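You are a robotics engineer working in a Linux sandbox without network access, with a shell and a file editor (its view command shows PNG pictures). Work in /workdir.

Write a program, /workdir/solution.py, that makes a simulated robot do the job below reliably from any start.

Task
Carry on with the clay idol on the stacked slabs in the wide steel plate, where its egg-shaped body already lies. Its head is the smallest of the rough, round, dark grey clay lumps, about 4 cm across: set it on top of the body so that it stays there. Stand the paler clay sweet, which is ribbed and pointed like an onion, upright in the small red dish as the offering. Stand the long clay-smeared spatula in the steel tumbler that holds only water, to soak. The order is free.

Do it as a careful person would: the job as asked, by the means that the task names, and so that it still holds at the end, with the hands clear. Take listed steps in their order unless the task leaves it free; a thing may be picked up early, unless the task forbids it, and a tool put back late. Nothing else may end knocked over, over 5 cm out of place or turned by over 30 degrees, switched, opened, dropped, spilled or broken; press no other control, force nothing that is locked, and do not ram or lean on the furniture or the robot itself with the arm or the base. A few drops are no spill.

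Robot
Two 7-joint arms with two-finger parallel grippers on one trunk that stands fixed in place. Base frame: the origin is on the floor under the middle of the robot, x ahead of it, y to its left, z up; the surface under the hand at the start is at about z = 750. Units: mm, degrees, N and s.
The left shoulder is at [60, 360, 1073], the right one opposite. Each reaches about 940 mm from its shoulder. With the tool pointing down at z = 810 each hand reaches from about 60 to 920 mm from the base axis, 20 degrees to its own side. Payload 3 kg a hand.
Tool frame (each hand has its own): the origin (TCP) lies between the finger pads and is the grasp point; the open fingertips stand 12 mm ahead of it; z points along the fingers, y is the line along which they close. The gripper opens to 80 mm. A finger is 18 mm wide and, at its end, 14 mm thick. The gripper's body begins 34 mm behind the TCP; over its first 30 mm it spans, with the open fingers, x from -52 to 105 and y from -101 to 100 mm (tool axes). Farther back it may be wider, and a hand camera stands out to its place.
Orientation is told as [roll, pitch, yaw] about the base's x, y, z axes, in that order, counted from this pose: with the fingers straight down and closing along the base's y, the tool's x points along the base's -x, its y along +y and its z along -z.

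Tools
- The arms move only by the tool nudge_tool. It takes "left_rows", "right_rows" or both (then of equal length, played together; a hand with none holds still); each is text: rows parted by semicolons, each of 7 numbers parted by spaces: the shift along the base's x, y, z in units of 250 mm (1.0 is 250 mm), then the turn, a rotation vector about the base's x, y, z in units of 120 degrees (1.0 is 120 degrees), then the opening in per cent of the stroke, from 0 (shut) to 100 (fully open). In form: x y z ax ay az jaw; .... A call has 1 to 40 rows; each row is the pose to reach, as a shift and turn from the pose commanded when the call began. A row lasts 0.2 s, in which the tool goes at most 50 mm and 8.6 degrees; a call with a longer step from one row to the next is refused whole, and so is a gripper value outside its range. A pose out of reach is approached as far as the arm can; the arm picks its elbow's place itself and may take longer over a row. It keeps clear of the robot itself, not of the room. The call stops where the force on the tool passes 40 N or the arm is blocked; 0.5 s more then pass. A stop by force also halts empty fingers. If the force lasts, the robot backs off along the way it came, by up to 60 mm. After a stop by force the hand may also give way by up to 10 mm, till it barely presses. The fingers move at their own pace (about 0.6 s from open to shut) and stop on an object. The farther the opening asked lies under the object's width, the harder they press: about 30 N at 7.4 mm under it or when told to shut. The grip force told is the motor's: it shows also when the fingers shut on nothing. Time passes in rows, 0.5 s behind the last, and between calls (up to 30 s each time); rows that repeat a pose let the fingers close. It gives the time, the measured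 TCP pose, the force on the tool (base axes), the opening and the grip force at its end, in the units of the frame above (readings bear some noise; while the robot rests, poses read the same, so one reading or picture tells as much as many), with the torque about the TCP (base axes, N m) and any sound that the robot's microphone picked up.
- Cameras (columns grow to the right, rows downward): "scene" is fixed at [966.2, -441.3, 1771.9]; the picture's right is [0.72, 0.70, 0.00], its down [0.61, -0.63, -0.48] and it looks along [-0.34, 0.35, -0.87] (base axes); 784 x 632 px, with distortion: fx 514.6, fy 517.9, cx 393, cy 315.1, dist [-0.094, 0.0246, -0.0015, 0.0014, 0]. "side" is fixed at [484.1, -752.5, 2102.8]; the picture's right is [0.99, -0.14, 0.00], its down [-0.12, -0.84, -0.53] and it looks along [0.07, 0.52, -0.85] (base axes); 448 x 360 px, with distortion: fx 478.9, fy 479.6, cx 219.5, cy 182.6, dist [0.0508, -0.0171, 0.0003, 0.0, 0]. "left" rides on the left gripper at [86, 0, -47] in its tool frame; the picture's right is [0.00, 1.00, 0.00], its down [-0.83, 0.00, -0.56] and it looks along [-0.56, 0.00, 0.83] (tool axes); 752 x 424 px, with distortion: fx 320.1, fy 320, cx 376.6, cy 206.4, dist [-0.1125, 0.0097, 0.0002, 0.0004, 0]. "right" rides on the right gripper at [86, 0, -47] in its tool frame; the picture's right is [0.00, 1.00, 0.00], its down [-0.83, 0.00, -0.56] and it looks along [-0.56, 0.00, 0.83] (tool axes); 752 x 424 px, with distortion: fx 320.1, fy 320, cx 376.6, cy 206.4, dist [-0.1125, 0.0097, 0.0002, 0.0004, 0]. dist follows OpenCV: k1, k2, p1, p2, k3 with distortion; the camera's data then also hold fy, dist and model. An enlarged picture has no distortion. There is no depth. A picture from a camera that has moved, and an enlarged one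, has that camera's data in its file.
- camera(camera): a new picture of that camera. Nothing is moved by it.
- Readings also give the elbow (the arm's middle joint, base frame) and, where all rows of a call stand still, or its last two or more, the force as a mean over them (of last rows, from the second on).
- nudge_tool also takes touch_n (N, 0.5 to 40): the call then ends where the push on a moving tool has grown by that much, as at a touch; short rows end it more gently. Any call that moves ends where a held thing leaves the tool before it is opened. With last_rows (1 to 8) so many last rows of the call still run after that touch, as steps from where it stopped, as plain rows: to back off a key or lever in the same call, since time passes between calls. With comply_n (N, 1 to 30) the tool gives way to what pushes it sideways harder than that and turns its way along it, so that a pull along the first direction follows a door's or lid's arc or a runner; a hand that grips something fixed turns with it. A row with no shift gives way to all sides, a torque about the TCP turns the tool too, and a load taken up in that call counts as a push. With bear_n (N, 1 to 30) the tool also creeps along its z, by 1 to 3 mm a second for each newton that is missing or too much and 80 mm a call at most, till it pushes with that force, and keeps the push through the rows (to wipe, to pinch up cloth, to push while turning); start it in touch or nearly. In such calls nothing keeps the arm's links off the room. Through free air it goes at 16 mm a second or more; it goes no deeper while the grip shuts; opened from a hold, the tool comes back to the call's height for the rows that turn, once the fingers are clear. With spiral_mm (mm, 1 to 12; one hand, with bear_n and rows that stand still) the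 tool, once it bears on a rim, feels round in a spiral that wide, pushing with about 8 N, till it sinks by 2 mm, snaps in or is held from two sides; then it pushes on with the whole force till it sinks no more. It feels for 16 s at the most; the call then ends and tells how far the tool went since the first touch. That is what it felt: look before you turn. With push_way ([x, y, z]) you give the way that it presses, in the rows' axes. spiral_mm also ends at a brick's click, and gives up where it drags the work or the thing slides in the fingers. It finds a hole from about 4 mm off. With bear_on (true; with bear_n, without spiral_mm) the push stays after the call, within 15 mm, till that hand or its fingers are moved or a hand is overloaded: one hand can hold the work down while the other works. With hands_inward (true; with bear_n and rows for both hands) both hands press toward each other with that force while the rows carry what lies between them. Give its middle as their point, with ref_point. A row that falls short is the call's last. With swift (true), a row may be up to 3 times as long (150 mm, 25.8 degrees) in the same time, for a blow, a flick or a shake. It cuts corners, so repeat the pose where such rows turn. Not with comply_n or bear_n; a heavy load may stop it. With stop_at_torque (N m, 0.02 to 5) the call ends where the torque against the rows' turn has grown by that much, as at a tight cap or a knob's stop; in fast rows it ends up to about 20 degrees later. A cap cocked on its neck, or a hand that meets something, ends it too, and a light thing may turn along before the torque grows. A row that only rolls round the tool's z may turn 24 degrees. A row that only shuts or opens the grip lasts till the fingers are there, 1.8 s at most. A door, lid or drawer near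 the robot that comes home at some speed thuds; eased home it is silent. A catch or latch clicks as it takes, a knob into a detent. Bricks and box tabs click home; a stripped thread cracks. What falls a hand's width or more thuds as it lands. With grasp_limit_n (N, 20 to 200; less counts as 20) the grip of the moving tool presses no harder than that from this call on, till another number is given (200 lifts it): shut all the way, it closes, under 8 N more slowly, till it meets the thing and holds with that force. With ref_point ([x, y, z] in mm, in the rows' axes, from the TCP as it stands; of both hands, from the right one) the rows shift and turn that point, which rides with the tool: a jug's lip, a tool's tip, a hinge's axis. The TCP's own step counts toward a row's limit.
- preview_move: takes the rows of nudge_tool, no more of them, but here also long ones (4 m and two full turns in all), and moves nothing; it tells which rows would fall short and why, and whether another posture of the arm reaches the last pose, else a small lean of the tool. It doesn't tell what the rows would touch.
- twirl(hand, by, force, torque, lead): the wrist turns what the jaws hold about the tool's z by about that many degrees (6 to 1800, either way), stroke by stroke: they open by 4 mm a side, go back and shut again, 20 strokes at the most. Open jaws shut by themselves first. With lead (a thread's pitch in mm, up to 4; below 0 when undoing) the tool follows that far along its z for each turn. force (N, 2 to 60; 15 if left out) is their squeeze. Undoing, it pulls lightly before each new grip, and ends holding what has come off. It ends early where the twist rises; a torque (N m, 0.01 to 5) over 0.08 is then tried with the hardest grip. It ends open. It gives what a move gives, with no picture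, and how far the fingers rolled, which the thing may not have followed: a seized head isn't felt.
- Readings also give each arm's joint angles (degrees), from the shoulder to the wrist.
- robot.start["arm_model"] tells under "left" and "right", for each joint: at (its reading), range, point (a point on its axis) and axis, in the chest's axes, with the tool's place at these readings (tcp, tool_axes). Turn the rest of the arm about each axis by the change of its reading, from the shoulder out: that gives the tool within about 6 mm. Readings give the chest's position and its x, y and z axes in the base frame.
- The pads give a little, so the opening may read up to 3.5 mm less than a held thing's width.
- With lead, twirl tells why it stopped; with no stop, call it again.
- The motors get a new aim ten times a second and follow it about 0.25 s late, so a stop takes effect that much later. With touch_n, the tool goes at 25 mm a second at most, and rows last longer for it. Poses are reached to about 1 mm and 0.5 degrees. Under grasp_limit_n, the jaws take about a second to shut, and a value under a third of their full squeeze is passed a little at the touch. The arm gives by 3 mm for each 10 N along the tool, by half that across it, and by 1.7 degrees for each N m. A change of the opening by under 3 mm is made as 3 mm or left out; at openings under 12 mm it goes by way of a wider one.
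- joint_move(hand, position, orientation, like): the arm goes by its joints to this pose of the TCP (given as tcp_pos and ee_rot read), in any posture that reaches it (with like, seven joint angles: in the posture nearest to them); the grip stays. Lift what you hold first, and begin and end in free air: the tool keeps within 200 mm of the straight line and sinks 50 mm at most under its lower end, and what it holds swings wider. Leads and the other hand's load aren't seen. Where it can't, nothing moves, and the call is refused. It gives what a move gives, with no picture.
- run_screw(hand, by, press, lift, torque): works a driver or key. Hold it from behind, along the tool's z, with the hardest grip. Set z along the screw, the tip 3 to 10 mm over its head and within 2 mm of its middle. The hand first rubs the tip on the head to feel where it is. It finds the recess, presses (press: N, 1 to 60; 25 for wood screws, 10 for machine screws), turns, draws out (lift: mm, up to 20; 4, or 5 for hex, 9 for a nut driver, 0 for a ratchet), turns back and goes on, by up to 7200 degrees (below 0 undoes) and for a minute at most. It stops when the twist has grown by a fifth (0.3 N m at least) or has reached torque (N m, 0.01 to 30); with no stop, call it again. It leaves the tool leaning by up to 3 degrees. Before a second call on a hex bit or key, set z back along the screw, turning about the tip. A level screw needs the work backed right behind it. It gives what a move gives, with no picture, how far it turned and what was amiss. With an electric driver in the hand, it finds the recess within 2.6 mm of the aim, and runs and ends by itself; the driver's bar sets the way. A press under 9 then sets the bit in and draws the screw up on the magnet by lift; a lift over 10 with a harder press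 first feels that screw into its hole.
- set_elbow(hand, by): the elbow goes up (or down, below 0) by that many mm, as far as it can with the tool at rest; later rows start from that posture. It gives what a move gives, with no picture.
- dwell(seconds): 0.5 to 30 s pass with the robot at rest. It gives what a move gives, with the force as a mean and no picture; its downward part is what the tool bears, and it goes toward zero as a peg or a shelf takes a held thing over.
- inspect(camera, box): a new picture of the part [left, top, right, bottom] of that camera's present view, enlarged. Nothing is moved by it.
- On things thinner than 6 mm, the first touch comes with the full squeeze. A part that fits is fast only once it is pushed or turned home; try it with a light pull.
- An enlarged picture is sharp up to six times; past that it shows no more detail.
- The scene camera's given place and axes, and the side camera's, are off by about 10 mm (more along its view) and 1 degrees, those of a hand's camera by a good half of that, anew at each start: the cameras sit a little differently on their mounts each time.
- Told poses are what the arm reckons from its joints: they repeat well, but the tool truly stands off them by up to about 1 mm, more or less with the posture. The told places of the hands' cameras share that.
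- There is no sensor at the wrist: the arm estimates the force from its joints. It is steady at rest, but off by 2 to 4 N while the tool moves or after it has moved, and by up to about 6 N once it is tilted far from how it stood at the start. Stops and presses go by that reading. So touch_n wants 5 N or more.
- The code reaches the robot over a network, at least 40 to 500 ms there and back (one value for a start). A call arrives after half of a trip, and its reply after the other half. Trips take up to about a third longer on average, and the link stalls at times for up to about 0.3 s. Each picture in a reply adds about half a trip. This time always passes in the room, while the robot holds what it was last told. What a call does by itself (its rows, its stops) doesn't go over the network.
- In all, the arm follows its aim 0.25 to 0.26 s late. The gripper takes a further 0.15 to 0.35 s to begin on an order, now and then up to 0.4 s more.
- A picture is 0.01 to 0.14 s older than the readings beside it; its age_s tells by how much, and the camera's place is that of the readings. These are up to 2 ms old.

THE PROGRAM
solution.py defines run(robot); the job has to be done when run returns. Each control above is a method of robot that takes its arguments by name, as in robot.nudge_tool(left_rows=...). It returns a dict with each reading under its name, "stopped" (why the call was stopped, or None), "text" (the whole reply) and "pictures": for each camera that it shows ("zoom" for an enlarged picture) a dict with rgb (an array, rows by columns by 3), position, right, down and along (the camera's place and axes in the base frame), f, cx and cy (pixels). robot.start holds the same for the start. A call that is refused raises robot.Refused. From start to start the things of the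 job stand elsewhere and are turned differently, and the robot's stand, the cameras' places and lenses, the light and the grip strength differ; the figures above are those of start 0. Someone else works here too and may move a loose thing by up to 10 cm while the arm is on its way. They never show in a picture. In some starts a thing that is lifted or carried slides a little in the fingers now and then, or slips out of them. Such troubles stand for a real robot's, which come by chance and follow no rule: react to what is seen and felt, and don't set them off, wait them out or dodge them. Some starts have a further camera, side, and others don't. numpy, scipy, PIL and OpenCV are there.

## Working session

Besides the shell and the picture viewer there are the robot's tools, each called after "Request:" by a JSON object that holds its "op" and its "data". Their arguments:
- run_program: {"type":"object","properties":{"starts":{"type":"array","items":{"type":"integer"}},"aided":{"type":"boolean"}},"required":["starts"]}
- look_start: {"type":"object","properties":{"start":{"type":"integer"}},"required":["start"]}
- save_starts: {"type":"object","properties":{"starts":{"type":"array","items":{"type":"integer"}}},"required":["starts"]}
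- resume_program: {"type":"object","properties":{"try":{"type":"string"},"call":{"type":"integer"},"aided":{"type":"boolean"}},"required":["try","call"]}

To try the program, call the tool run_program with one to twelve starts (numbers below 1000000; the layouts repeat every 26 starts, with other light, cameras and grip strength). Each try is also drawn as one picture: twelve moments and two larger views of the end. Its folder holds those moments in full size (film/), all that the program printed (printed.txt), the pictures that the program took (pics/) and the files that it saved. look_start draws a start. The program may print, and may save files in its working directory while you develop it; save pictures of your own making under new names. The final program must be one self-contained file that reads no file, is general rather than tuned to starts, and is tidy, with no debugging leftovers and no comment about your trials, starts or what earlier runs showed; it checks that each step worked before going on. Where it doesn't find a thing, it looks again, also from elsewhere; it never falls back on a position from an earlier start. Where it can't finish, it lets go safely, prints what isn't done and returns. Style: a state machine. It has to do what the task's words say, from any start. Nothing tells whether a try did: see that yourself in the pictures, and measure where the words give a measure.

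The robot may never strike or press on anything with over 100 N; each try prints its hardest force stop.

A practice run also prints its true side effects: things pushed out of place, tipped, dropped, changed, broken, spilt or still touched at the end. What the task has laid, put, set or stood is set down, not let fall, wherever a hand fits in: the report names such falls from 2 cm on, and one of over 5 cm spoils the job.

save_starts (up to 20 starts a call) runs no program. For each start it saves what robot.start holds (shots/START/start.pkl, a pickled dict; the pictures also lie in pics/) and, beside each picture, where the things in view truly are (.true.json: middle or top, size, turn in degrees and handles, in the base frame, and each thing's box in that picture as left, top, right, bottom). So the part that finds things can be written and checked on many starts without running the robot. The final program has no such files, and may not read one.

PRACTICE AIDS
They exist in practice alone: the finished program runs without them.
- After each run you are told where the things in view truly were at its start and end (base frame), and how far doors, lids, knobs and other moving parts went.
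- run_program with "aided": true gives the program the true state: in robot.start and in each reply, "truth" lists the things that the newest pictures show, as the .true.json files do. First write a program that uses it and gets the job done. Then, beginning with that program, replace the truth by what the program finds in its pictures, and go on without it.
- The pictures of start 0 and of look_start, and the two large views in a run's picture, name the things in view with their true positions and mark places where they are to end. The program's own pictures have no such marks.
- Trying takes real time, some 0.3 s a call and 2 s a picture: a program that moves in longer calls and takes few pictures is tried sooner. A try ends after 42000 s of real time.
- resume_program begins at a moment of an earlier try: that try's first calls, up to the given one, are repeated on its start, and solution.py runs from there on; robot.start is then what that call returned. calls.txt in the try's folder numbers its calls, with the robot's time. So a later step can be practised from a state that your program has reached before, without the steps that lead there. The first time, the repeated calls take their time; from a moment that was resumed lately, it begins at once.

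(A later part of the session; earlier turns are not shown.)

```bash
cd /workdir; cat my/parts/p3*.py
```

```text
# --------------------------------------------------------------------------- pictures

class Grid:
    """Square cells over the table; rows run along x and columns along y."""

    def __init__(self, low, high, cell):
        self.low, self.cell = np.array(low[:2], float), cell
        self.x, self.y = np.meshgrid(np.arange(low[0], high[0], cell),
                                     np.arange(low[1], high[1], cell), indexing="ij")

    @classmethod
    def around(cls, centre, span, cell):
        return cls(np.subtract(centre[:2], span), np.add(centre[:2], span), cell)

    def points(self, z):
        return np.stack([self.x, self.y, np.broadcast_to(z, self.x.shape)], axis=-1)

    def distance(self, point):
        return np.hypot(self.x - point[0], self.y - point[1])

    def read(self, values, points):
        cells = np.rint((points[..., :2] - self.low) / self.cell).astype(int)
        cells = np.clip(cells, 0, np.array(values.shape) - 1)
        return values[cells[..., 0], cells[..., 1]]


def blur(image, sigma):
    return cv2.GaussianBlur(image.astype(np.float32), (0, 0), sigma)


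class View:
    """A hand camera's picture, split into colour layers that can be read at points in space."""

    def __init__(self, picture, tool, width, blockers, table=None):
        self.rgb, self.tool, self.width, self.blockers = picture["rgb"], tool, width, blockers
        self.told = np.array([picture[name] for name in ("right", "down", "along")], float)
        self.focal = np.array([picture["f"], picture.get("fy", picture["f"])], float)
        self.middle = np.array([picture["cx"], picture["cy"]], float)
        self.dist = np.array(picture.get("dist", np.zeros(5)), float)
        red, green, blue = np.log(blur(self.rgb, 1) + 6).transpose(2, 0, 1)
        self.table = table or self.table_colour(red, green, blue)
        tint, light = (red - blue) / self.table[0], np.exp(red - self.table[1])
        reddish = ramp(red - 2 * green + blue, 0.25, 0.55)
        pale = np.maximum(ramp(tint, 0.6, 0.3), ramp(light, 0.33, 0.23)) * (1 - reddish)
        self.layers = {"red": reddish, "pale": pale, "grey": pale * ramp(light, 1.35, 1.15),
                       "covered": np.maximum(pale, reddish), "tint": tint, "light": light,
                       "shade": (red + green + blue) / 3}
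        self.seat(np.zeros(4))

    @staticmethod
    def table_colour(red, green, blue):
        """The orange top's tint and brightness in this picture."""
        top = (red - green > 0.2) & (red - green < 0.8) & (green - blue > 0.25) & (red > 4.1)
        if top.mean() < 0.01:
            raise Setback("the table is not in sight")
        return np.median((red - blue)[top]), np.median(red[top])

    def seat(self, mount):
        """Take the camera to be shifted and rolled so on its mount."""
        self.eye = self.tool.apply(LENS + mount[:3])
        self.axes = self.told @ turn(self.told[2], mount[3]).T
        self.hidden = None

    def pixels(self, points):
        x, y, z = np.moveaxis((points - self.eye) @ self.axes.T, -1, 0)
        x, y = x / np.maximum(z, 1), y / np.maximum(z, 1)
        r2 = x * x + y * y
        k1, k2, p1, p2 = self.dist[:4]
        near = np.minimum(r2, 4)
        gain = 1 + k1 * near + k2 * near * near
        flat = np.stack([x * gain + 2 * p1 * x * y + p2 * (near + 2 * x * x),
                         y * gain + 2 * p2 * x * y + p1 * (near + 2 * y * y)], axis=-1)
        return np.clip(self.middle + self.focal * flat, -5000, 5000)

    def scale(self, point):
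        """Pixels to a millimetre at that point."""
        return self.focal[0] / max((point - self.eye) @ self.axes[2], 20)

    def hide(self):
        """0 where the picture shows the room, NaN where the robot is in the way."""
        rows, columns = self.rgb.shape[:2]
        pixels = np.stack(np.meshgrid(np.arange(2, columns, 4.0), np.arange(2, rows, 4.0)), axis=-1)
        lens = np.array([[self.focal[0], 0, self.middle[0]], [0, self.focal[1], self.middle[1]], [0, 0, 1]])
        flat = cv2.undistortPoints(pixels.reshape(-1, 1, 2), lens, self.dist)[:, 0]
        rays = unit(np.c_[flat, np.ones(len(flat))] @ self.axes)
        blocked = passes(self.eye, rays, self.blockers).reshape(pixels.shape[:2])
        blocked = cv2.resize(blocked.astype(np.uint8), (columns, rows), interpolation=cv2.INTER_NEAREST)
        return np.where(blocked, np.nan, 0).astype(np.float32)

    def read(self, image, pixels):
        """Values at pixels; NaN outside the picture."""
        where = pixels.astype(np.float32).reshape(-1, pixels.shape[-2], 2)
        values = cv2.remap(image, where, None, cv2.INTER_LINEAR, borderValue=np.nan)
        return values.reshape(pixels.shape[:-1])

    def read_free(self, layer, pixels):
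        """A layer's values at pixels; NaN also where the robot is in the way."""
        if self.hidden is None:
            self.hidden = self.hide()
        return self.read(self.layers[layer], pixels) + self.read(self.hidden, pixels)

    def sample(self, layer, points):
        return self.read_free(layer, self.pixels(points))

    def bring_out_detail(self, point, grain):
        """Add a layer with the texture of that size (mm) at that distance, at even contrast."""
        size = grain * self.scale(point)
        detail = blur(self.layers["shade"], 0.6 * size) - blur(self.layers["shade"], 2.5 * size)
        self.layers["detail"] = detail / np.sqrt(blur(detail ** 2, 3 * size) + 0.008 ** 2)


def passes(eye, rays, balls):
    """Which rays from the eye go through one of the balls."""
    offsets = balls[:, :3] - eye
    along = rays @ offsets.T
    return ((along > 0) & ((offsets ** 2).sum(axis=1) - along ** 2 < balls[:, 3] ** 2)).any(axis=1)


def mean_of(values, missing, axis=None):
    """Mean of the values that are not NaN."""
    count = np.isfinite(values).sum(axis=axis)
    return np.where(count > 0, np.nansum(values, axis=axis) / np.maximum(count, 1), missing)


def climb(score, start, steps):
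    """The nearby parameters that score best."""
    simplex = start + np.vstack([np.zeros(len(start)), np.diag(steps)])
    return minimize(lambda x: -score(x), start, method="Nelder-Mead",
                    options={"initial_simplex": simplex, "xatol": 0.1, "fatol": 0.002}).x


def search(scores, lattice):
    """The best parameters on a lattice, refined. Gives (score, parameters)."""
    trials = lattice.reshape(len(lattice), -1).T.astype(float)
    start = trials[np.argmax(scores(trials))]
    best = climb(lambda x: scores(x[None])[0], start, np.full(len(start), 0.5))
    return float(scores(best[None])[0]), best


def correlation(seen, marks, floor):
    """How alike each row is to the marks, where both are known; faint patterns count for less."""
    known = np.isfinite(seen + marks)
    seen, marks = np.where(known, seen, 0), np.where(known, marks, 0)
    power = np.sqrt((seen ** 2).sum(axis=1) * (marks ** 2).sum(axis=1))
    return (seen * marks).sum(axis=1) / (power + floor * seen.shape[1])


def find_mount(views):
    """Fit the edges of the dark finger pads. Gives their contrast and the camera's shift and roll."""
    def edge(width, out):
        points = [(0, side * (width / 2 + y), out) for side in (-1, 1) for y in range(3, 9)]
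        points += [(0, side * (width / 2 + PAD_THICKNESS + 0.75 * out), z)
                   for side in (-1, 1) for z in range(-14, -1, 2)]
        return PAD_EDGE + points

    def contrast(shifts, reach):
        total = 0
        for view in views:
            for sign in (-1, 1):
                pixels = view.pixels(view.tool.apply(edge(view.width, sign * reach) - shifts[:, None]))
                light = np.minimum(view.read(view.layers["light"], pixels), 0.8)
                total = total + sign * mean_of(light, 0.4, axis=1)
        return total / len(views)

    def seated(mount, reach):
        for view in views:
            view.seat(mount)
        return contrast(np.zeros((1, 3)), reach)[0]

    seated(np.zeros(4), 1)
    shifts = np.mgrid[-18:19:1.5, -15:16:1.5, -18:19:1.5].reshape(3, -1).T
    mount = np.r_[shifts[np.argmax(contrast(shifts, 1.5))], 0]
    for reach in (1.0, 0.4):
        mount = climb(lambda x: 10 * seated(x, reach), mount, [reach] * 4)
    return seated(mount, 1.0), mount


# --------------------------------------------------------------------------- the things

def lathe(*profile):
    """Points on a solid of revolution with this (radius, height) profile."""
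    return np.array([radius * heading(angle) + z * UP for radius, z in profile for angle in YAWS])


def rod(*stations):
    """Points on a round rod along x, from (x, z, radius) stations."""
    return np.array([(x, radius * np.cos(a), z + radius * np.sin(a))
                     for x, z, radius in stations for a in np.arange(12) * np.pi / 6])


class Shape(NamedTuple):
    """A thing as the cameras and the planner know it. Its frame starts under it, on the table."""
    layer: str                           # the colour layer that shows it
    level: float                         # height of its outline as seen from above
    parts: list                          # convex point clouds
    balls: np.ndarray
    turns: bool = False                  # whether its yaw matters


SWEET_BELLY, SWEET_TIP = 11.5, 45.0
DISH_FLOOR, DISH_RIM = TABLE + 6, TABLE + 24
TUMBLER_FLOOR, TUMBLER_RIM = TABLE + 7, TABLE + 98
SPATULA_BLADE = np.array([166.0, 0.0, 10.0])     # its middle
SPATULA_SKIN = np.array(                 # lines along the top of its handle and its blade
    [[(x, y, 7.2 + 0.096 * x + np.sqrt(49 - y * y)) for x in np.linspace(25, 90, 60)] for y in (-4, -2, 0, 2, 4)]
    + [[(x, y * (1.1 - (x - 140) / 85), 3.7 + 0.235 * (x - 140)) for x in np.linspace(136, 196, 60)]
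       for y in np.linspace(-9, 9, 9)])
SHAPES = {
    "head": Shape("grey", 17, [lathe((9, 0), (17, 6), (20.5, 14), (20.5, 20), (17, 28), (8, 34))],
                  np.array([[0, 0, 18, 19.5]])),
    "sweet": Shape("grey", 14, [lathe((11, 0), (17, 5), (19, SWEET_BELLY), (18.3, 16.4), (15.8, 22.7),
                                      (2, SWEET_TIP))],
                   np.array([[0, 0, 17, 17], [0, 0, 38, 7.0]])),
    "dish": Shape("red", 24, [lathe((20, 0), (30, 11), (35, 24))], np.array([[0, 0, -9, 33.0]])),
    "tumbler": Shape("pale", 98, [lathe((35, 98))], np.array([[0, 0, 64, 34.0]])),
    "spatula": Shape("grey", 11,
                     [rod((0, 7.2, 4), (5, 7.6, 7), (50, 11.5, 7.3), (92, 16.2, 6.3), (105, 17.6, 4.5)),
                      np.array([(x, side * y, z) for side in (-1, 1) for x, y, z in
                                ((126, 2, 1), (134, 10, 2), (143, 13.5, 4), (205, 3, 18.5), (207, 1, 19))])],
                     np.array([(7, 0, 8, 8), (28, 0, 10, 8), (48, 0, 11, 8), (68, 0, 13, 8), (88, 0, 15, 8),
                               (106, 0, 17, 7), (125, 0, 7, 7), (145, 0, 13, 13), (165, 0, 11, 11),
                               (183, 0, 14, 8), (200, 0, 17, 6.0)]), turns=True),
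}


def middle_of(name, pose):
    return pose.apply(np.vstack(SHAPES[name].parts).mean(axis=0))


def resting(name, pose, floor=TABLE):
    """The pose, raised or lowered till the thing rests on the floor."""
    return pose.shifted((floor - pose.apply(np.vstack(SHAPES[name].parts))[:, 2].min()) * UP)


def outline_match(view, shape, pose):
    """How much more of the thing's colour lies just inside its outline than just outside.

    1 is a perfect match; NaN tells that too little of it is in view.
    """
    samples = []
    for part in shape.parts:
        points = pose.apply(part)
        hull = cv2.convexHull(view.pixels(points).astype(np.float32))[:, 0]
        hull = np.vstack([hull, hull[:1]])
        run = np.r_[0, np.cumsum(np.linalg.norm(np.diff(hull, axis=0), axis=1))]
        if run[-1] < 10:
            return np.nan
        rim = np.stack([np.interp(np.arange(64) * run[-1] / 64, run, axis) for axis in hull.T], axis=1)
        outward = unit((np.roll(rim, -1, axis=0) - np.roll(rim, 1, axis=0))[:, ::-1] * [1, -1] + 1e-9)
        outward *= np.sign((outward * (rim - rim.mean(axis=0))).sum()) * view.scale(points.mean(axis=0))
        offsets = np.array([-6, -3, -1.2, 1.2, 3, 6])[:, None, None]
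        samples.append(view.read_free(shape.layer, rim + offsets * outward))
    samples = np.hstack(samples)
    steps = samples[:3].mean(axis=0) - samples[3:].mean(axis=0)
    return np.nanmean(steps) if np.isfinite(steps).mean() > 0.55 else np.nan


def match(views, shape, pose):
    return float(mean_of(np.array([outline_match(view, shape, pose) for view in views]), -1.0))


def fit(views, shape, pose, turns=False):
    """Slide a thing over the table till its outline fits the views. Gives (match, pose)."""
    views = [view for view in views if np.isfinite(outline_match(view, shape, pose))]
    if not views:
        return -1.0, pose
    pivot = pose.apply(shape.balls[:, :3].mean(axis=0))

    def moved(x):
        swivel = turn(UP, x[2] if len(x) > 2 else 0)
        return Pose(pivot + swivel @ (pose.place - pivot) + [x[0], x[1], 0], swivel @ pose.axes)

    count = 3 if turns or shape.turns else 2
    best = moved(climb(lambda x: match(views, shape, moved(x)), np.zeros(count), [3, 3, 3][:count]))
    return match(views, shape, best), best


def from_above(views, layer, grid, z, missing):
    """A layer at that height, as the mean over the views."""
    points = grid.points(z)
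    return mean_of(np.array([view.sample(layer, points) for view in views]), missing, axis=0)


def stencil(shape, yaw, cell):
    """A filter that answers to the thing's top view, centred on the middle of its balls."""
    centre = shape.balls[:, :3].mean(axis=0)
    parts = [((part - centre) @ turn(UP, yaw).T)[:, 1::-1] / cell for part in shape.parts]
    half = int(np.abs(np.vstack(parts)).max() + 16 / cell)
    mask = np.zeros((2 * half + 1,) * 2, np.uint8)
    for part in parts:
        cv2.fillConvexPoly(mask, cv2.convexHull(np.rint((part + half) * 16).astype(np.int32)), 1, shift=4)
    inside = ndimage.distance_transform_edt(mask) > 1
    away = ndimage.distance_transform_edt(1 - mask) * cell
    around = (away > 4) & (away < 14)
    return (inside / inside.sum() - around / around.sum()).astype(np.float32)


def scan(views, shape, grid, count, allowed):
    """The likeliest places of a thing on the table, fitted. Gives (match, pose), the best first."""
    top = from_above(views, shape.layer, grid, TABLE + shape.level, 0.35).astype(np.float32)
    yaws = range(0, 360, 5) if shape.turns else [0]
    answers = np.array([cv2.filter2D(top, -1, stencil(shape, yaw, grid.cell)) for yaw in yaws])
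    answer, found = answers.max(axis=0) * allowed, []
    for _ in range(count):
        cell = np.unravel_index(np.argmax(answer), answer.shape)
        if answer[cell] < 0.25:
            break
        centre = np.array([grid.x[cell], grid.y[cell], TABLE])
        answer[grid.distance(centre) < 30] = 0
        yaw = yaws[np.argmax(answers[:, cell[0], cell[1]])]
        for axes in (turn(UP, yaw + flip) for flip in ((0, 180) if shape.turns else (0,))):
            origin = centre - axes @ at(shape.balls[:, :3].mean(axis=0), 0)
            found.append(fit(views, shape, Pose(origin, axes)))
    return sorted(found, key=lambda entry: -entry[0])


def ribs(view, centre):
    """Read the shading of a small round thing as ribs that run together in a point.

    Gives the roughness that such ribs do not explain, and the point's offset from the centre.
    """
    across = unit(np.cross(view.axes[1], centre - view.eye))
    plane = np.array([across, unit(np.cross(centre - view.eye, across))])
    spots = np.mgrid[-18:18.1:0.25, -18:18.1:0.25].transpose(1, 2, 0)
    patch = view.read(view.layers["shade"], view.pixels(centre + spots @ plane))
    patch = np.nan_to_num(patch, nan=float(mean_of(patch, 0.0)))
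    detail = blur(patch, 2) - blur(patch, 10)
    slopes = np.stack(np.gradient(detail), axis=-1)[::3, ::3]
    inner = np.linalg.norm(spots[::3, ::3], axis=-1) < 13.5
    spots, slopes = spots[::3, ::3][inner], slopes[inner]
    size = np.linalg.norm(slopes, axis=1, keepdims=True)
    slopes = slopes / (size + np.median(size) + 1e-9)
    tips = np.mgrid[-34:35, -34:35].reshape(2, -1).T + 0.1
    radial = (unit(spots - tips[:, None]) * slopes).sum(axis=2)
    misfit = (radial ** 2).sum(axis=1) / max((slopes ** 2).sum(), 1e-9)
    return float(detail[::3, ::3][inner].std() * np.sqrt(2 * misfit.min())), tips[np.argmin(misfit)] @ plane


def rim_shine(view, place):
    """How much brighter than its inside the tumbler's rim shows, if it stands about there."""
    def contrast(shifts):
        feet = at(place, TABLE) + np.c_[shifts, np.zeros(len(shifts))][:, None]
        rim, inside = (view.sample("shade", feet + lathe((radius, 98))) for radius in (34, 28))
        return np.nan_to_num(np.clip(rim - inside, -0.5, 0.5)).mean(axis=1)

    return search(contrast, np.mgrid[-6:7, -6:7])[0]


# --------------------------------------------------------------------------- the room

def boundary(profile, places, rising):
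    """Where a profile of how covered the table is steps up (or down) most, and by how much."""
    window = np.r_[np.ones(12), -np.ones(12)] / 12
    steps = np.convolve(profile, window if rising else -window, mode="valid")
    best = int(np.nanargmax(np.nan_to_num(steps, nan=-1)))
    return (places[best + 11] + places[best + 12]) / 2, steps[best]


def find_bounds(views):
    """The table's near edge (x) and the wall at its left end (y)."""
    grid = Grid((120, -500), (640, 800), 2.5)
    covered = from_above(views, "covered", grid, TABLE, np.nan)
    edge, clear_edge = boundary(mean_of(covered[:, grid.y[0] < 400], np.nan, axis=1), grid.x[:, 0], False)
    beyond = (grid.x[:, 0] > edge + 20) & (grid.x[:, 0] < edge + 300)
    wall, clear_wall = boundary(mean_of(covered[beyond], np.nan, axis=0), grid.y[0], True)
    if not min(clear_edge, clear_wall) > 0.35:
        raise Setback("the table's edges are not clear")
    return edge, wall


def find_vase(views, grid):
    """Where the tall dark red vase stands, or None: the nearest end of a large red patch."""
    found = []
    for view in views:
        red = np.nan_to_num(view.sample("red", grid.points(TABLE + 30)))
        labels, count = ndimage.label(blur(red, 3) > 0.4)
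        for label in range(1, count + 1):
            patch = labels == label
            if patch.sum() * grid.cell ** 2 > 9000:
                reach = grid.distance(view.eye)
                front = patch & (reach < reach[patch].min() + 25)
                foot = np.array([grid.x[front].mean(), grid.y[front].mean(), 0])
                found.append((patch.sum(), foot + 50 * unit(at(foot - view.eye, 0))))
    return max(found, key=lambda entry: entry[0])[1] if found else None


def find_clutter(views, grid):
    """For each cell, how far it is from the nearest large thing that covers the table."""
    points = grid.points(TABLE + 10)
    covered = np.fmin.reduce([view.sample("covered", points) for view in views])
    large = ndimage.binary_opening(blur(np.nan_to_num(covered), 2) > 0.5, iterations=int(24 / grid.cell))
    return (ndimage.distance_transform_edt(~large) - ndimage.distance_transform_edt(large)) * grid.cell


PLATE_RADIUS, PLATE_RIM = 160.0, TABLE + 20


def find_plate(views, grid):
    """The middle of the wide plate with the blue-grey slabs, and how well it matches."""
    def disc(image, inner, outer):
        half = int(outer / grid.cell) + 1
        reach = np.hypot(*np.mgrid[-half:half + 1, -half:half + 1]) * grid.cell
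        ring = ((reach >= inner) & (reach < outer)).astype(np.float32)
        return cv2.filter2D(image.astype(np.float32), -1, ring / ring.sum())

    covered = from_above(views, "covered", grid, PLATE_RIM, 0.5)
    slabs = ramp(from_above(views, "tint", grid, PLATE_RIM, 0.3), 0.15, -0.05)
    answer = (disc(covered, PLATE_RADIUS - 25, PLATE_RADIUS) - disc(covered, PLATE_RADIUS + 4, PLATE_RADIUS + 25)
              + disc(slabs, 0, 75))
    cell = np.unravel_index(np.argmax(answer), answer.shape)
    return float(answer[cell]), np.array([grid.x[cell], grid.y[cell], TABLE])


def relief(views, grid):
    """Heights of textured surfaces, from where the views agree; NaN where they do not."""
    for view in views:
        view.bring_out_detail(grid.points(TABLE + 50).mean(axis=(0, 1)), grid.cell)
    heights = np.arange(TABLE + 4, TABLE + 116, 1.5)
    scores = []
    for z in heights:
        points = grid.points(z)
        seen = np.nan_to_num([view.sample("detail", points) for view in views])
        power = (seen ** 2).sum(axis=0)
        agree = (seen.sum(axis=0) ** 2 - power) / (len(views) - 1)
        scores.append(blur(agree, 3) / (blur(power, 3) + 0.1 * len(views)))
    return np.where(np.max(scores, axis=0) > 0.5, heights[np.argmax(scores, axis=0)], np.nan)


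class Summit(NamedTuple):
    """The highest rounded thing in a relief."""
    top: np.ndarray
    lengthwise: np.ndarray
    area: float
    spots: np.ndarray                    # points on it ...
    marks: np.ndarray                    # ... and their texture


def find_summit(views, grid):
    heights = ndimage.median_filter(np.nan_to_num(relief(views, grid), nan=TABLE), size=7)
    reach = int(8 / grid.cell)
    disc = np.hypot(*np.mgrid[-reach:reach + 1, -reach:reach + 1]) <= reach + 0.3
    broad = ndimage.grey_opening(ndimage.grey_closing(heights, size=5), footprint=disc, mode="constant")
    peak = np.unravel_index(np.argmax(broad), broad.shape)
    labels, _ = ndimage.label(broad > broad[peak] - 10)
    cap = ndimage.binary_fill_holes(labels == labels[peak])
    spots = grid.points(np.maximum(heights, broad[peak] - 10))[cap]
    lengthwise = np.linalg.eigh(np.cov(spots[:, :2].T))[1][:, 1]
    marks = mean_of(np.array([view.sample("detail", spots) for view in views]), 0.0, axis=0)
    return Summit(at(spots.mean(axis=0), np.percentile(spots[:, 2], 90)), at(lengthwise, 0),
                  cap.sum() * grid.cell ** 2, spots, marks)


def find_again(view, summit):
    """How far a summit lies from where it was measured, by its texture. Gives (likeness, shift)."""
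    view.bring_out_detail(summit.top, 1.0)

    def likeness(shifts):
        spots = summit.spots + np.c_[shifts, np.zeros(len(shifts))][:, None]
        return correlation(view.sample("detail", spots), summit.marks, 0.05)

    score, shift = search(likeness, np.mgrid[-12:13, -12:13])
    return score, at(shift, 0)


def smears(view, places, axes):
    """The pattern along the spatula's upper side, for stacked poses of it in the tool frame."""
    spots = view.tool.apply(SPATULA_SKIN.reshape(-1, 3) @ axes.transpose(0, 2, 1) + places[:, None])
    shade = view.read(view.layers["shade"], view.pixels(spots))
    shade = shade.reshape(len(places), *SPATULA_SKIN.shape[:2])
    return np.tanh((shade[..., 2:] - shade[..., :-2]) / 0.15).reshape(len(places), -1)


def find_slide(before, now, grip):
    """How the spatula has slid between the finger pads from one picture to the next.

    Gives the likeness of its pattern and the new grip.
    """
    marks = smears(before, grip.place[None], grip.axes[None])[0]
    along, across = grip.axes[:, 0], grip.axes[:, 2]

    def grips(slides):
        turns = Rotation.from_rotvec(slides[:, 2:] * [0, 1, 0], degrees=True).as_matrix()
        return turns @ grip.place + slides[:, :1] * along + slides[:, 1:2] * across, turns @ grip.axes

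    score, slide = search(lambda slides: correlation(smears(now, *grips(slides)), marks, 0.01),
                          np.mgrid[-15:15.1:1.25, -9:9.1:3, -15:15.1:1.5])
    return score, Pose(*(part[0] for part in grips(slide[None])))
```

```bash
cd /workdir; cat my/parts/p4*.py
```

```text
# --------------------------------------------------------------------------- what is where

# Places of the hand cameras for a survey: hand, x, y and the tool's lean. The further ones are
# only used when something is still missing.
SURVEY_HEIGHT = TABLE + 430
STANDS = ([("right", 370, -200, 25), ("left", 370, 200, 25), ("right", 370, -470, 25),
           ("left", 400, 360, 20), ("left", 440, 40, 8)],
          [("left", 300, 0, 30), ("left", 540, 250, 15), ("right", 300, -330, 30),
           ("right", 540, -200, 15), ("right", 500, -600, 15)])
REACH = 700.0                            # how far from a shoulder things are looked for
GOOD_MATCH = {"head": 0.5, "sweet": 0.55, "dish": 0.45, "tumbler": 0.42, "spatula": 0.55}
ROUGH = 0.048                            # between the sweet's roughness and a lump's
SWEET_LYING = 118.0                      # its tilt when it has fallen over


def viewing(point, distance, slants=(0,), leans=(20, 32, 8)):
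    """Ways to put a hand camera at that distance from a point, so far off the vertical."""
    ways = []
    for slant in slants:
        for rank, lean in enumerate(leans):
            if -28 <= slant + lean - LENS_PITCH <= 2:
                for yaw in range(-180, 180, 30):
                    axes = attitude(yaw, lean)
                    eye = point + distance * turn(heading(yaw + 90), -slant) @ UP
                    ways.append(Way(0.5 * rank + abs(slant - slants[0]) / 5, [Pose(eye - axes @ LENS, axes)]))
    return ways


class Scene:
    """Finds the things of the job and keeps the planner's room in step with what is seen."""

    def __init__(self, rig):
        self.rig, self.room = rig, rig.room
        self.poses = {}
        self.plate = None
        self.body = None

    def note(self, name, pose):
        self.poses[name] = pose
        balls = SHAPES[name].balls
        self.room.put(name, [(x, y, radius + 3, z + radius + 1)
                             for (x, y, z), radius in zip(pose.apply(balls[:, :3]), balls[:, 3])])

    def forget(self, name):
        self.poses.pop(name, None)
        self.room.drop(name)

    def table_grid(self):
        return Grid((self.room.edge - 30, -900), (1050, self.room.wall + 15), 2.5)

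    def candidates(self, views, name, count, near=None):
        """The likeliest places of a thing within the arms' reach, or only around a point."""
        grid = self.table_grid() if near is None else Grid.around(near, 150, 2.5)
        reach = np.min([grid.distance(hand.chain.shoulder) for hand in self.rig.hands], axis=0)
        allowed = (reach < REACH) & (grid.x > self.room.edge) & (grid.y < self.room.wall)
        return scan(views, SHAPES[name], grid, count, allowed)

    # the survey

    def stand(self, hand, eye, lean):
        """Bring a hand's camera to a place, looking ahead and down. Tells whether that is possible."""
        axes = attitude(0, lean)
        ways = [Way(0, [Pose(np.array(eye, float) - axes @ LENS, axes)])]
        if hand.try_to_go(ways):
            return True
        hand.other.park()
        return bool(hand.try_to_go(ways))

    def calibrate(self, hand):
        """Seat a camera by its fingers, seen against the bare front of the table."""
        for x, y, lean in ((290, 200, 35), (330, 120, 45), (290, 280, 40), (370, 200, 25)):
            if self.stand(hand, (x, y * hand.chain.outward, TABLE + 330), lean):
                views = []
                for opening in (45, 80):
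                    hand.glide(opening=opening, rest=2)
                    views.append(hand.look())
                contrast, mount = find_mount(views)
                if contrast > 0.3:
                    hand.mount = mount
                    return
        raise Setback(f"the {hand.side} camera does not show its fingers clearly")

    def survey(self, wanted):
        """Look over the whole table for the wanted things, from further places if need be."""
        views = []
        for stands in STANDS:
            for side, x, y, lean in stands:
                hand = getattr(self.rig, side)
                if self.stand(hand, (x, y, SURVEY_HEIGHT), lean):
                    views.append(hand.look())
                if self.room.clutter is None and len(views) >= 2:
                    self.room.edge, self.room.wall = find_bounds(views)
            if self.room.clutter is None:
                self.furnish(views)
            wanted = self.find_things(views, wanted)
            if not wanted:
                break

    def furnish(self, views):
        """Tell the planner about the things that are no part of the job."""
        grid = self.table_grid()
        self.room.clutter = grid, find_clutter(views, grid)
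        vase = find_vase(views, grid)
        if vase is not None:
            self.room.put("vase", [(*vase[:2], 80, TABLE + 430), (*vase[:2], 150, TABLE + 750, TABLE + 380)])

    def find_things(self, views, wanted):
        """Note the wanted things that the views show, and give those that they do not."""
        if self.plate is None:
            likeness, centre = find_plate(views, self.table_grid())
            if likeness > 1.0:
                self.plate = centre
                self.room.put("plate", [(*centre[:2], PLATE_RADIUS + 3, PLATE_RIM)])
                self.room.put("idol", [(*centre[:2], 75, TABLE + 105)])
        for name in wanted & {"dish", "tumbler", "spatula"}:
            if not self.take_best(name, views):
                self.poses.pop(name, None)
        round_ones = wanted & {"head", "sweet"}
        for name in round_ones:
            self.forget(name)
        for likeness, pose in self.candidates(views, "sweet", 6) if round_ones else ():
            if round_ones and likeness > 0.3 and not self.is_taken(pose.place):
                round_ones -= self.examine(pose.place, round_ones)
        return wanted - self.known()

    def known(self):
        return set(self.poses) | ({"plate"} if self.plate is not None else set())

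    def take_best(self, name, views, near=None, margin=0.0):
        """Note a thing where it matches best. Tells whether it matches well there."""
        for likeness, pose in self.candidates(views, name, 3 if near is None else 1, near)[:1]:
            if likeness > GOOD_MATCH[name] + margin:
                self.note(name, pose)
                return True
        return False

    def is_taken(self, point):
        """Whether a known thing lies there, so that it cannot be a loose lump or sweet."""
        return self.room.gaps(at(point, TABLE + 5)[None], np.zeros(1), ("dish",))[0] < 6

    # closer looks

    def bring_camera(self, ways, hands):
        """Take one of the ways with the first hand that can, and give that hand.

        While a thing is held, the holding hand does the looking.
        """
        for hand in [hand for hand in hands if len(hand.load)] or hands:
            if hand.can_do(ways, Setting(beside=PARKED)):
                hand.other.park()
                if hand.try_to_go(ways):
                    return hand
        raise Setback("no camera can be brought there")

    def look_down_on(self, point, height=215, aside=0):
        """Gives a hand and its picture, in which the point lies so far beside the middle."""
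        ways = [Way(way.cost + extra / 30, [way.poses[0] @ Pose(np.array([0.0, aside, 0.0]))])
                for extra in (0, 60, 130) for way in viewing(at(point, TABLE), height + extra, (0, 10, -10, -20))]
        hand = self.bring_camera(ways, self.rig.nearest_first(point))
        return hand, hand.look()

    def examine(self, point, wanted):
        """Look closely at the small round things near a point; note and give the wanted ones."""
        hand, view = self.look_down_on(point)
        found = set()
        for likeness, pose in self.candidates([view], "sweet", 3, point):
            if likeness > 0.45 and wanted - found and not self.is_taken(pose.place):
                name, pose = self.tell_apart(hand.zoom(view, pose.apply(15 * UP), 42), pose)
                if name in wanted and name not in found:
                    self.note(name, pose)
                    found.add(name)
        return found

    def tell_apart(self, view, rough):
        """The head or the sweet, and its pose; None for what is neither."""
        dish = self.poses.get("dish")
        floor = DISH_FLOOR if dish is not None and apart(dish.place, rough.place) < 30 else TABLE
        likeness, upright = fit([view], SHAPES["sweet"], rough.at_height(floor))
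        belly = upright.apply(SWEET_BELLY * UP)
        roughness, tip = ribs(view, belly)
        if roughness > ROUGH:
            likeness, pose = fit([view], SHAPES["head"], upright)
            return "head" if likeness > GOOD_MATCH["head"] else None, pose
        sight = unit(view.eye - belly)
        astray = tip - (SWEET_TIP - SWEET_BELLY) * (UP - sight * sight[2])
        options = [(likeness + 0.1 * (np.linalg.norm(astray) < 10), upright)]
        tilts = (SWEET_LYING,) if floor == TABLE else (35, 70, 100)
        for angle in tilts if np.linalg.norm(astray) > 6 else ():
            for yaw in (0, 180):
                axes = turn(UP, bearing(astray) + yaw) @ turn([0, 1, 0], angle)
                pose = resting("sweet", Pose(belly - 14 * axes[:, 2], axes), floor)
                options.append(fit([view], SHAPES["sweet"], pose, turns=True))
        likeness, pose = max(options, key=lambda option: option[0])
        return "sweet" if likeness > GOOD_MATCH["sweet"] else None, pose

    def follow(self, view, name):
        """Check a thing against a new picture, as it may have been moved. Tells whether it is seen."""
        shape, pose = SHAPES[name], self.poses[name]
        if np.isnan(outline_match(view, shape, pose)):
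            shape = shape._replace(parts=shape.parts[:1])
        likeness, fitted = fit([view], shape, pose)
        if likeness > GOOD_MATCH[name] + 0.2:
            self.note(name, fitted)
            return True
        inside = view.sample(shape.layer, pose.apply(np.vstack(shape.parts) * 0.7
                                                     + np.vstack(shape.parts).mean(axis=0) * 0.3))
        return likeness > 0.25 and mean_of(inside, 0.0) > 0.6

    def keep_track(self, view, name):
        """Make sure by a new picture where the dish or the tumbler stands."""
        if not (self.follow(view, name) or self.take_best(name, [view], self.poses[name].place, margin=0.1)):
            raise Setback(f"the {name} is not where it was")

    def watch_neighbours(self, view, but):
        """Note where the dish and the tumbler are now, if the picture shows them elsewhere."""
        for name in {"dish", "tumbler"} & set(self.poses) - {but}:
            if match([view], SHAPES[name], self.poses[name]) < 0.3:
                self.take_best(name, [view], self.poses[name].place, margin=0.2)

    # the idol

    def stereo(self, point, height, zoom=None):
        """Four pictures of a place from the corners of a small square above it."""
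        corners = np.array([(28, 28, 0), (-28, 28, 0), (-28, -28, 0), (28, -28, 0)], float)
        ways = [Way(way.cost, [way.poses[0].shifted(corner) for corner in corners])
                for way in viewing(at(point, TABLE), height, (0, 10), (28, 20))]
        hand = self.bring_camera(ways, self.rig.hands)
        first, views = hand.pose, []
        for corner in corners:
            if views:
                hand.move(first.shifted(corner - corners[0]), rest=2)
            view = hand.look()
            views.append(hand.zoom(view, at(point, TABLE + 60), zoom) if zoom else view)
        return views

    def summit_near(self, point):
        return find_summit(self.stereo(point, 270, zoom=55), Grid.around(point, 55, 1.0))

    def find_body(self):
        """Measure the egg-shaped body, the highest thing on the slabs."""
        grid = Grid.around(self.plate, 85, 1.5)
        rough = find_summit(self.stereo(self.plate, 330), grid)
        body = self.summit_near(rough.top)
        if not (TABLE + 45 < body.top[2] < TABLE + 85 and 700 < body.area < 3000):
            raise Setback("the idol's body is not clear")
        self.body = body
        self.room.put("idol", [(*(body.top + s * body.lengthwise)[:2], 23, body.top[2] + 2) for s in (-12, 12)])
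```

```bash
cd /workdir; cat my/parts/p5*.py
```

```text
# --------------------------------------------------------------------------- the three errands

def hovering(pose, height):
    """Poses that lead down to a grasp or a place, which the camera sees from the first two."""
    near = pose.backed(40)
    high = near.backed(20)
    return [high.at_height(max(height, high.place[2] + 20)), near, pose]


class Errand:
    """Bringing one thing to its place. A grip is the thing's pose in the tool frame."""

    name = ""
    duty = ""
    needs = ""                           # what else has to be found for it
    target = ""                          # what it is set on or into
    opening = 56.0
    least_width = 0.0                    # the jaws stand at least this far apart on the thing
    force = 25
    carried_blind = False                # the camera does not see the target on the way down

    def __init__(self, scene):
        self.scene, self.room = scene, scene.room

    @property
    def pose(self):
        return self.scene.poses[self.name]

    def prepare(self):
        """Measure what the survey does not tell about the thing's place."""

    def find_place(self):
        """Look once more for the target near where it was. Tells whether it is there."""
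        place = self.scene.poses[self.target].place
        return any(self.scene.take_best(self.target, [self.scene.look_down_on(place, 270, aside)[1]], place)
                   for aside in (90, -90))

    def seems_done(self):
        return False

    def purposes(self):
        """What a grasp may be for, the best first."""
        return "deliver", "relay"

    def midway(self, purpose):
        """The middle of the way that the thing has to go."""
        goal = self.scene.plate if self.needs == "plate" else self.scene.poses[self.target].place
        return (self.pose.place + goal) / 2 if purpose == "deliver" else self.pose.place

    def load(self, grip):
        balls = SHAPES[self.name].balls
        return np.c_[grip.apply(balls[:, :3]), balls[:, 3] - 3]

    def close(self, hand):
        hand.glide(opening=0, grasp_limit_n=self.force, rest=1)

    def is_held(self, hand):
        return hand.width > self.least_width and hand.squeeze > 2

    def let_go(self, hand):
        hand.glide(opening=hand.width + 6, rest=1)
        hand.load = NO_LOAD
        hand.glide(opening=self.opening)

    def lower(self, hand, pose, early):
        """Go down to a pose till something is felt; that must not be more than `early` before it."""
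        hand.glide(pose, pace=2, touch_n=5)
        if not self.is_held(hand):
            raise Setback(f"the {self.name} has slipped out")
        if np.linalg.norm(hand.pose.place - pose.place) > early:
            raise Setback(f"the {self.name} met something on its way down")

    def turned_ways(self, tool):
        """How the hand may be turned about its closing axis to lay the thing down, with costs."""
        return [(0, tool)]

    def resting_places(self, grip, tool):
        """Ways to lay the thing down on a free part of the table that both hands can reach."""
        spots = np.mgrid[330:520:30, -330:340:30].reshape(2, -1).T.astype(float)
        spots = np.c_[spots, np.full(len(spots), TABLE + 10)]
        spots = spots[spots[:, 0] > self.room.edge + 90]
        room = np.minimum(self.room.gaps(spots, 0, (self.name,)), self.room.clutter_gaps(spots, 0))
        costs = 6 * ramp(room, 140, 40) + np.hypot(spots[:, 0] - 420, spots[:, 1]) / 150
        ways = []
        for k in np.argsort(costs)[:10]:
            for extra, turned in self.turned_ways(tool):
                for yaw in range(-180, 180, 30):
                    thing = turned.yawed(yaw) @ grip
                    thing = resting(self.name, thing.shifted(at(spots[k] - middle_of(self.name, thing), 0)))
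                    end = (thing @ grip.inverse()).shifted(UP)
                    ways.append(Way(costs[k] + extra, [end.shifted(115 * UP), end.shifted(15 * UP), end]))
        return ways


class HeadErrand(Errand):
    name, duty = "head", "the head is not on the idol's body"
    needs, target = "plate", "idol"
    least_width = 27.0

    def prepare(self):
        if self.scene.body is None:
            self.scene.find_body()

    def find_place(self):
        self.prepare()
        return True

    def grasps(self):
        return [Way(abs(lean) / 12, hovering(Pose(self.pose.apply(18.5 * UP), attitude(yaw, lean)),
                                             SWING_FLOOR + 30 + max(lean, -2 * lean) / 3))
                for lean in (0, 10, -10, 20, -18, 30, 36, 42) for yaw in YAWS]

    def close(self, hand):
        """The clay is soft, so the jaws close in small steps till they just press on it."""
        for opening in np.arange(45, self.least_width, -3.1):
            hand.glide(opening=opening, grasp_limit_n=20)
            if hand.squeeze > 4.8:
                hand.glide(rest=1)
                if hand.squeeze > 4.8:
                    return

    def is_held(self, hand):
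        return hand.width > self.least_width and hand.squeeze > 0.8

    def deliveries(self, grip, tool):
        body, ways = self.scene.body, []
        for yaw in YAWS:
            turned = tool.yawed(yaw)
            end = turned.shifted(body.top - (turned @ grip).place)
            low = end.shifted(14 * UP).backed(18)
            ways.append(Way(2 * abs(turned.axes[:, 1] @ body.lengthwise),
                            [low.shifted(45 * UP), low, end.shifted(10 * UP), end]))
        return ways

    def set_down(self, hand, way, grip):
        _, low, over, end = way.poses
        hand.creep(low)
        view = hand.look()
        likeness, shift = find_again(hand.zoom(view, self.scene.body.top, 40), self.scene.body)
        if likeness < 0.3:
            self.scene.body = None
            raise Setback("the body is not where it was")
        hand.creep(over.shifted(shift))
        self.lower(hand, end.shifted(shift - 5 * UP), early=13)
        hand.glide(hand.pose.shifted(-3 * UP), pace=2, rest=3)
        hand.glide(hand.pose.shifted(2 * UP), pace=2)
        self.let_go(hand)
        self.scene.note("head", Pose(self.scene.body.top + shift))
        hand.move(hand.pose.shifted(20 * UP).backed(40), pace=10)

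    def is_done(self):
        body = self.scene.body
        summit = self.scene.summit_near(body.top)
        return summit.top[2] > body.top[2] + 22 and apart(summit.top, body.top) < 20


class SweetErrand(Errand):
    name, duty = "sweet", "the sweet does not stand in the red dish"
    needs = target = "dish"
    least_width = 28.0
    TIPS = 12.3                          # the fingertips' height on it: just over its widest part

    @property
    def opening(self):
        return 74.0 if self.leans_in_dish() else 56.0

    def in_dish(self):
        poses = self.scene.poses
        return (poses.keys() >= {"sweet", "dish"}
                and apart(self.pose.apply(SWEET_BELLY * UP), poses["dish"].place) < 22)

    def seems_done(self):
        return self.in_dish() and tilt(self.pose.axes[:, 2]) < 15

    def leans_in_dish(self):
        return self.in_dish() and tilt(self.pose.axes[:, 2]) < 60

    def purposes(self):
        return ("straighten",) if self.leans_in_dish() else super().purposes()

    def grasps(self):
        """Upright, it is taken by its belly from any side; fallen, so that it can be turned up.

        Where it leans in the dish, the jaws come down around it in the plane of its lean.
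        """
        axis = self.pose.axes[:, 2]
        belly = self.pose.apply(SWEET_BELLY * UP)
        if self.leans_in_dish():
            choices = [(abs(lean) / 10, bearing(axis) + yaw, lean) for lean in (0, 10, 20) for yaw in (-90, 90)]
            belly, tips = at(self.scene.poses["dish"].place, DISH_RIM + 14), DISH_RIM + 3
        elif tilt(axis) < 15:
            choices = [(abs(lean) / 10, yaw, lean) for lean in (0, 10, -10, 20, 30, 38) for yaw in YAWS]
            tips = TABLE + self.TIPS
        else:
            choices = [((45 - lean if yaw == 0 else lean + 25) / 8, bearing(axis) + yaw, lean)
                       for lean in range(-25, 46, 5) for yaw in (0, 180)]
            tips = max(belly[2] - 9, DISH_RIM + 1.5 if self.in_dish() else 0)
        ways = []
        for cost, yaw, lean in choices:
            axes = attitude(yaw, lean)
            rise = tips + fingertip_drop(axes) - belly[2]
            place = belly + rise * (UP - axes[:, 2]) / (1 + abs(axes[2, 2]))
            ways.append(Way(cost, hovering(Pose(place, axes), SWING_FLOOR + 30 + max(lean, -2 * lean) / 3)))
        return ways

    def straighten(self, hand):
        """The closing jaws push its point back to the middle of the dish."""
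        for opening in (*range(66, 33, -4), 45, 60):
            hand.glide(opening=opening, grasp_limit_n=20)

    def turned_ways(self, tool):
        return [(0, Pose(tool.place, turn(tool.axes[:, 1], angle) @ tool.axes)) for angle in range(-75, 76, 5)]

    def resting_places(self, grip, tool):
        ways = super().resting_places(grip, tool)
        tilts = [tilt((way.poses[-1] @ grip).axes[:, 2]) for way in ways]
        limit = max(tilt((tool @ grip).axes[:, 2]) - 30, 1)
        return [Way(way.cost + angle / 3, way.poses) for way, angle in zip(ways, tilts) if angle < limit]

    def deliveries(self, grip, tool):
        """The fingers do not fit into the dish: they stop just over its rim."""
        dish, ways = self.scene.poses["dish"], []
        for _, leaned in self.turned_ways(tool):
            angle = tilt((leaned @ grip).axes[:, 2])
            for yaw in YAWS if angle < 4 else ():
                turned = leaned.yawed(yaw)
                end = turned.shifted(dish.place - (turned @ grip).place)
                end = end.at_height(max(end.place[2] + DISH_FLOOR - TABLE,
                                        DISH_RIM + 1 + fingertip_drop(end.axes)))
                over = end.shifted(12 * UP)
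                ways.append(Way(0, [over.backed(35).at_height(SWING_FLOOR + 38), over.backed(35), over, end]))
        return ways

    def set_down(self, hand, way, grip):
        planned = self.scene.poses["dish"].place
        for pose in way.poses[1:3]:
            self.scene.keep_track(hand.look(), "dish")
            shift = self.scene.poses["dish"].place - planned
            if not hand.can_glide([pose.shifted(shift), way.poses[-1].shifted(shift)], Setting(target=("dish",))):
                raise Setback("the way to the dish is not free")
            hand.creep(pose.shifted(shift))
        self.lower(hand, way.poses[-1].shifted(shift), early=8)
        self.let_go(hand)
        self.scene.note("sweet", Pose(at(planned + shift, DISH_FLOOR)))
        hand.move(hand.pose.backed(40), pace=10)

    def is_done(self):
        self.scene.forget("sweet")
        self.scene.examine(self.scene.poses["dish"].place, {"sweet"})
        return self.seems_done()


class SpatulaErrand(Errand):
    name, duty = "spatula", "the spatula does not stand in the tumbler"
    needs = target = "tumbler"
    opening, least_width, force = 36.0, 6.0, 45
    carried_blind = True
    first_sight = None                   # how it looked in the hand when it was taken

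    def grasps(self):
        """By the handle, best with the fingers leaning toward the blade."""
        ridge = self.pose.apply(np.linspace((0, 0, 14), (108, 0, 24), 28))
        ways = []
        for along in (55, 42, 70, 85, 97):
            for flip, sign in ((180, 1), (0, -1)):
                for lean in (-18, -10, 0, 10, 20, 28, 35):
                    axes = attitude(bearing(self.pose.axes[:, 0]) + flip, lean)
                    grasp = Pose(self.pose.apply([along, 0, 0]), axes)
                    grasp = grasp.at_height(TABLE + max(7.5 + along / 10, 2.5 + fingertip_drop(axes)))
                    x, _, z = grasp.inverse().apply(ridge).T
                    if not ((x > PALM[0] - 2) & (z < PALM[2] + 1)).any():
                        ways.append(Way((35 - sign * lean) / 12 + abs(along - 55) / 15,
                                        [grasp.shifted(125 * UP), grasp.shifted(40 * UP), grasp]))
        return ways

    def close(self, hand):
        super().close(hand)
        self.first_sight = hand.look()

    def deliveries(self, grip, tool):
        """Blade first, leaning a little, straight down the middle of the tumbler to its floor.

        That takes a grip with the fingers leaning toward the blade and the camera on its side.
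        """
        tumbler, ways = self.scene.poses["tumbler"].place, []
        suits = grip.axes[0, 0] > 0 and grip.axes[2, 0] > np.sin(np.radians(15))
        for cost, pitch in ((0, 81), (0.3, 75), (0.5, 88)) if suits else ():
            for yaw in YAWS:
                axes = turn(UP, yaw) @ turn([0, 1, 0], pitch)
                blade = Pose(at(tumbler - axes @ SPATULA_BLADE, 0), axes)
                end = resting("spatula", blade, TUMBLER_FLOOR + 1) @ grip.inverse()
                ways.append(Way(cost, [end.shifted(115 * UP), end.shifted(22 * UP), end]))
        return ways

    def set_down(self, hand, way, grip):
        """The camera sees the tumbler again only when the blade is well inside."""
        tumbler = self.scene.poses["tumbler"].place
        likeness, slid = find_slide(self.first_sight, hand.look(), grip)
        if likeness < 0.45:
            raise Setback("the spatula has shifted in the fingers")
        over, inside, end = (pose @ grip @ slid.inverse() for pose in way.poses)
        if not hand.can_glide([over, inside, end], Setting(target=("tumbler",))):
            raise Setback("the way into the tumbler is not free")
        hand.creep(over)
        hand.creep(inside)
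        self.lower(hand, end, early=18)
        if rim_shine(hand.look(), tumbler) < 0.24:
            raise Setback("the tumbler is not around the blade")
        self.let_go(hand)
        hand.move(hand.pose.backed(60), pace=10)
        self.room.put("spatula", [(*tumbler[:2], 85, TUMBLER_RIM + 95)])
        hand.withdraw(70)

    def is_done(self):
        """Its handle has to show above the tumbler's rim, leaning on it."""
        tumbler = self.scene.poses["tumbler"].place
        handle = Shape("grey", 0, [rod((40, 0, 6.5), (100, 0, 7))], NO_LOAD)
        for height in (340, 420):
            _, view = self.scene.look_down_on(tumbler, height)
            for yaw in range(0, 360, 4):
                for lean in (14, 20, 26, 32):
                    rest = at(tumbler + 26 * heading(yaw), TUMBLER_RIM)
                    if match([view], handle, Pose(rest, turn(UP, yaw) @ turn([0, 1, 0], lean - 90))) > 0.45:
                        return True
        return False
```

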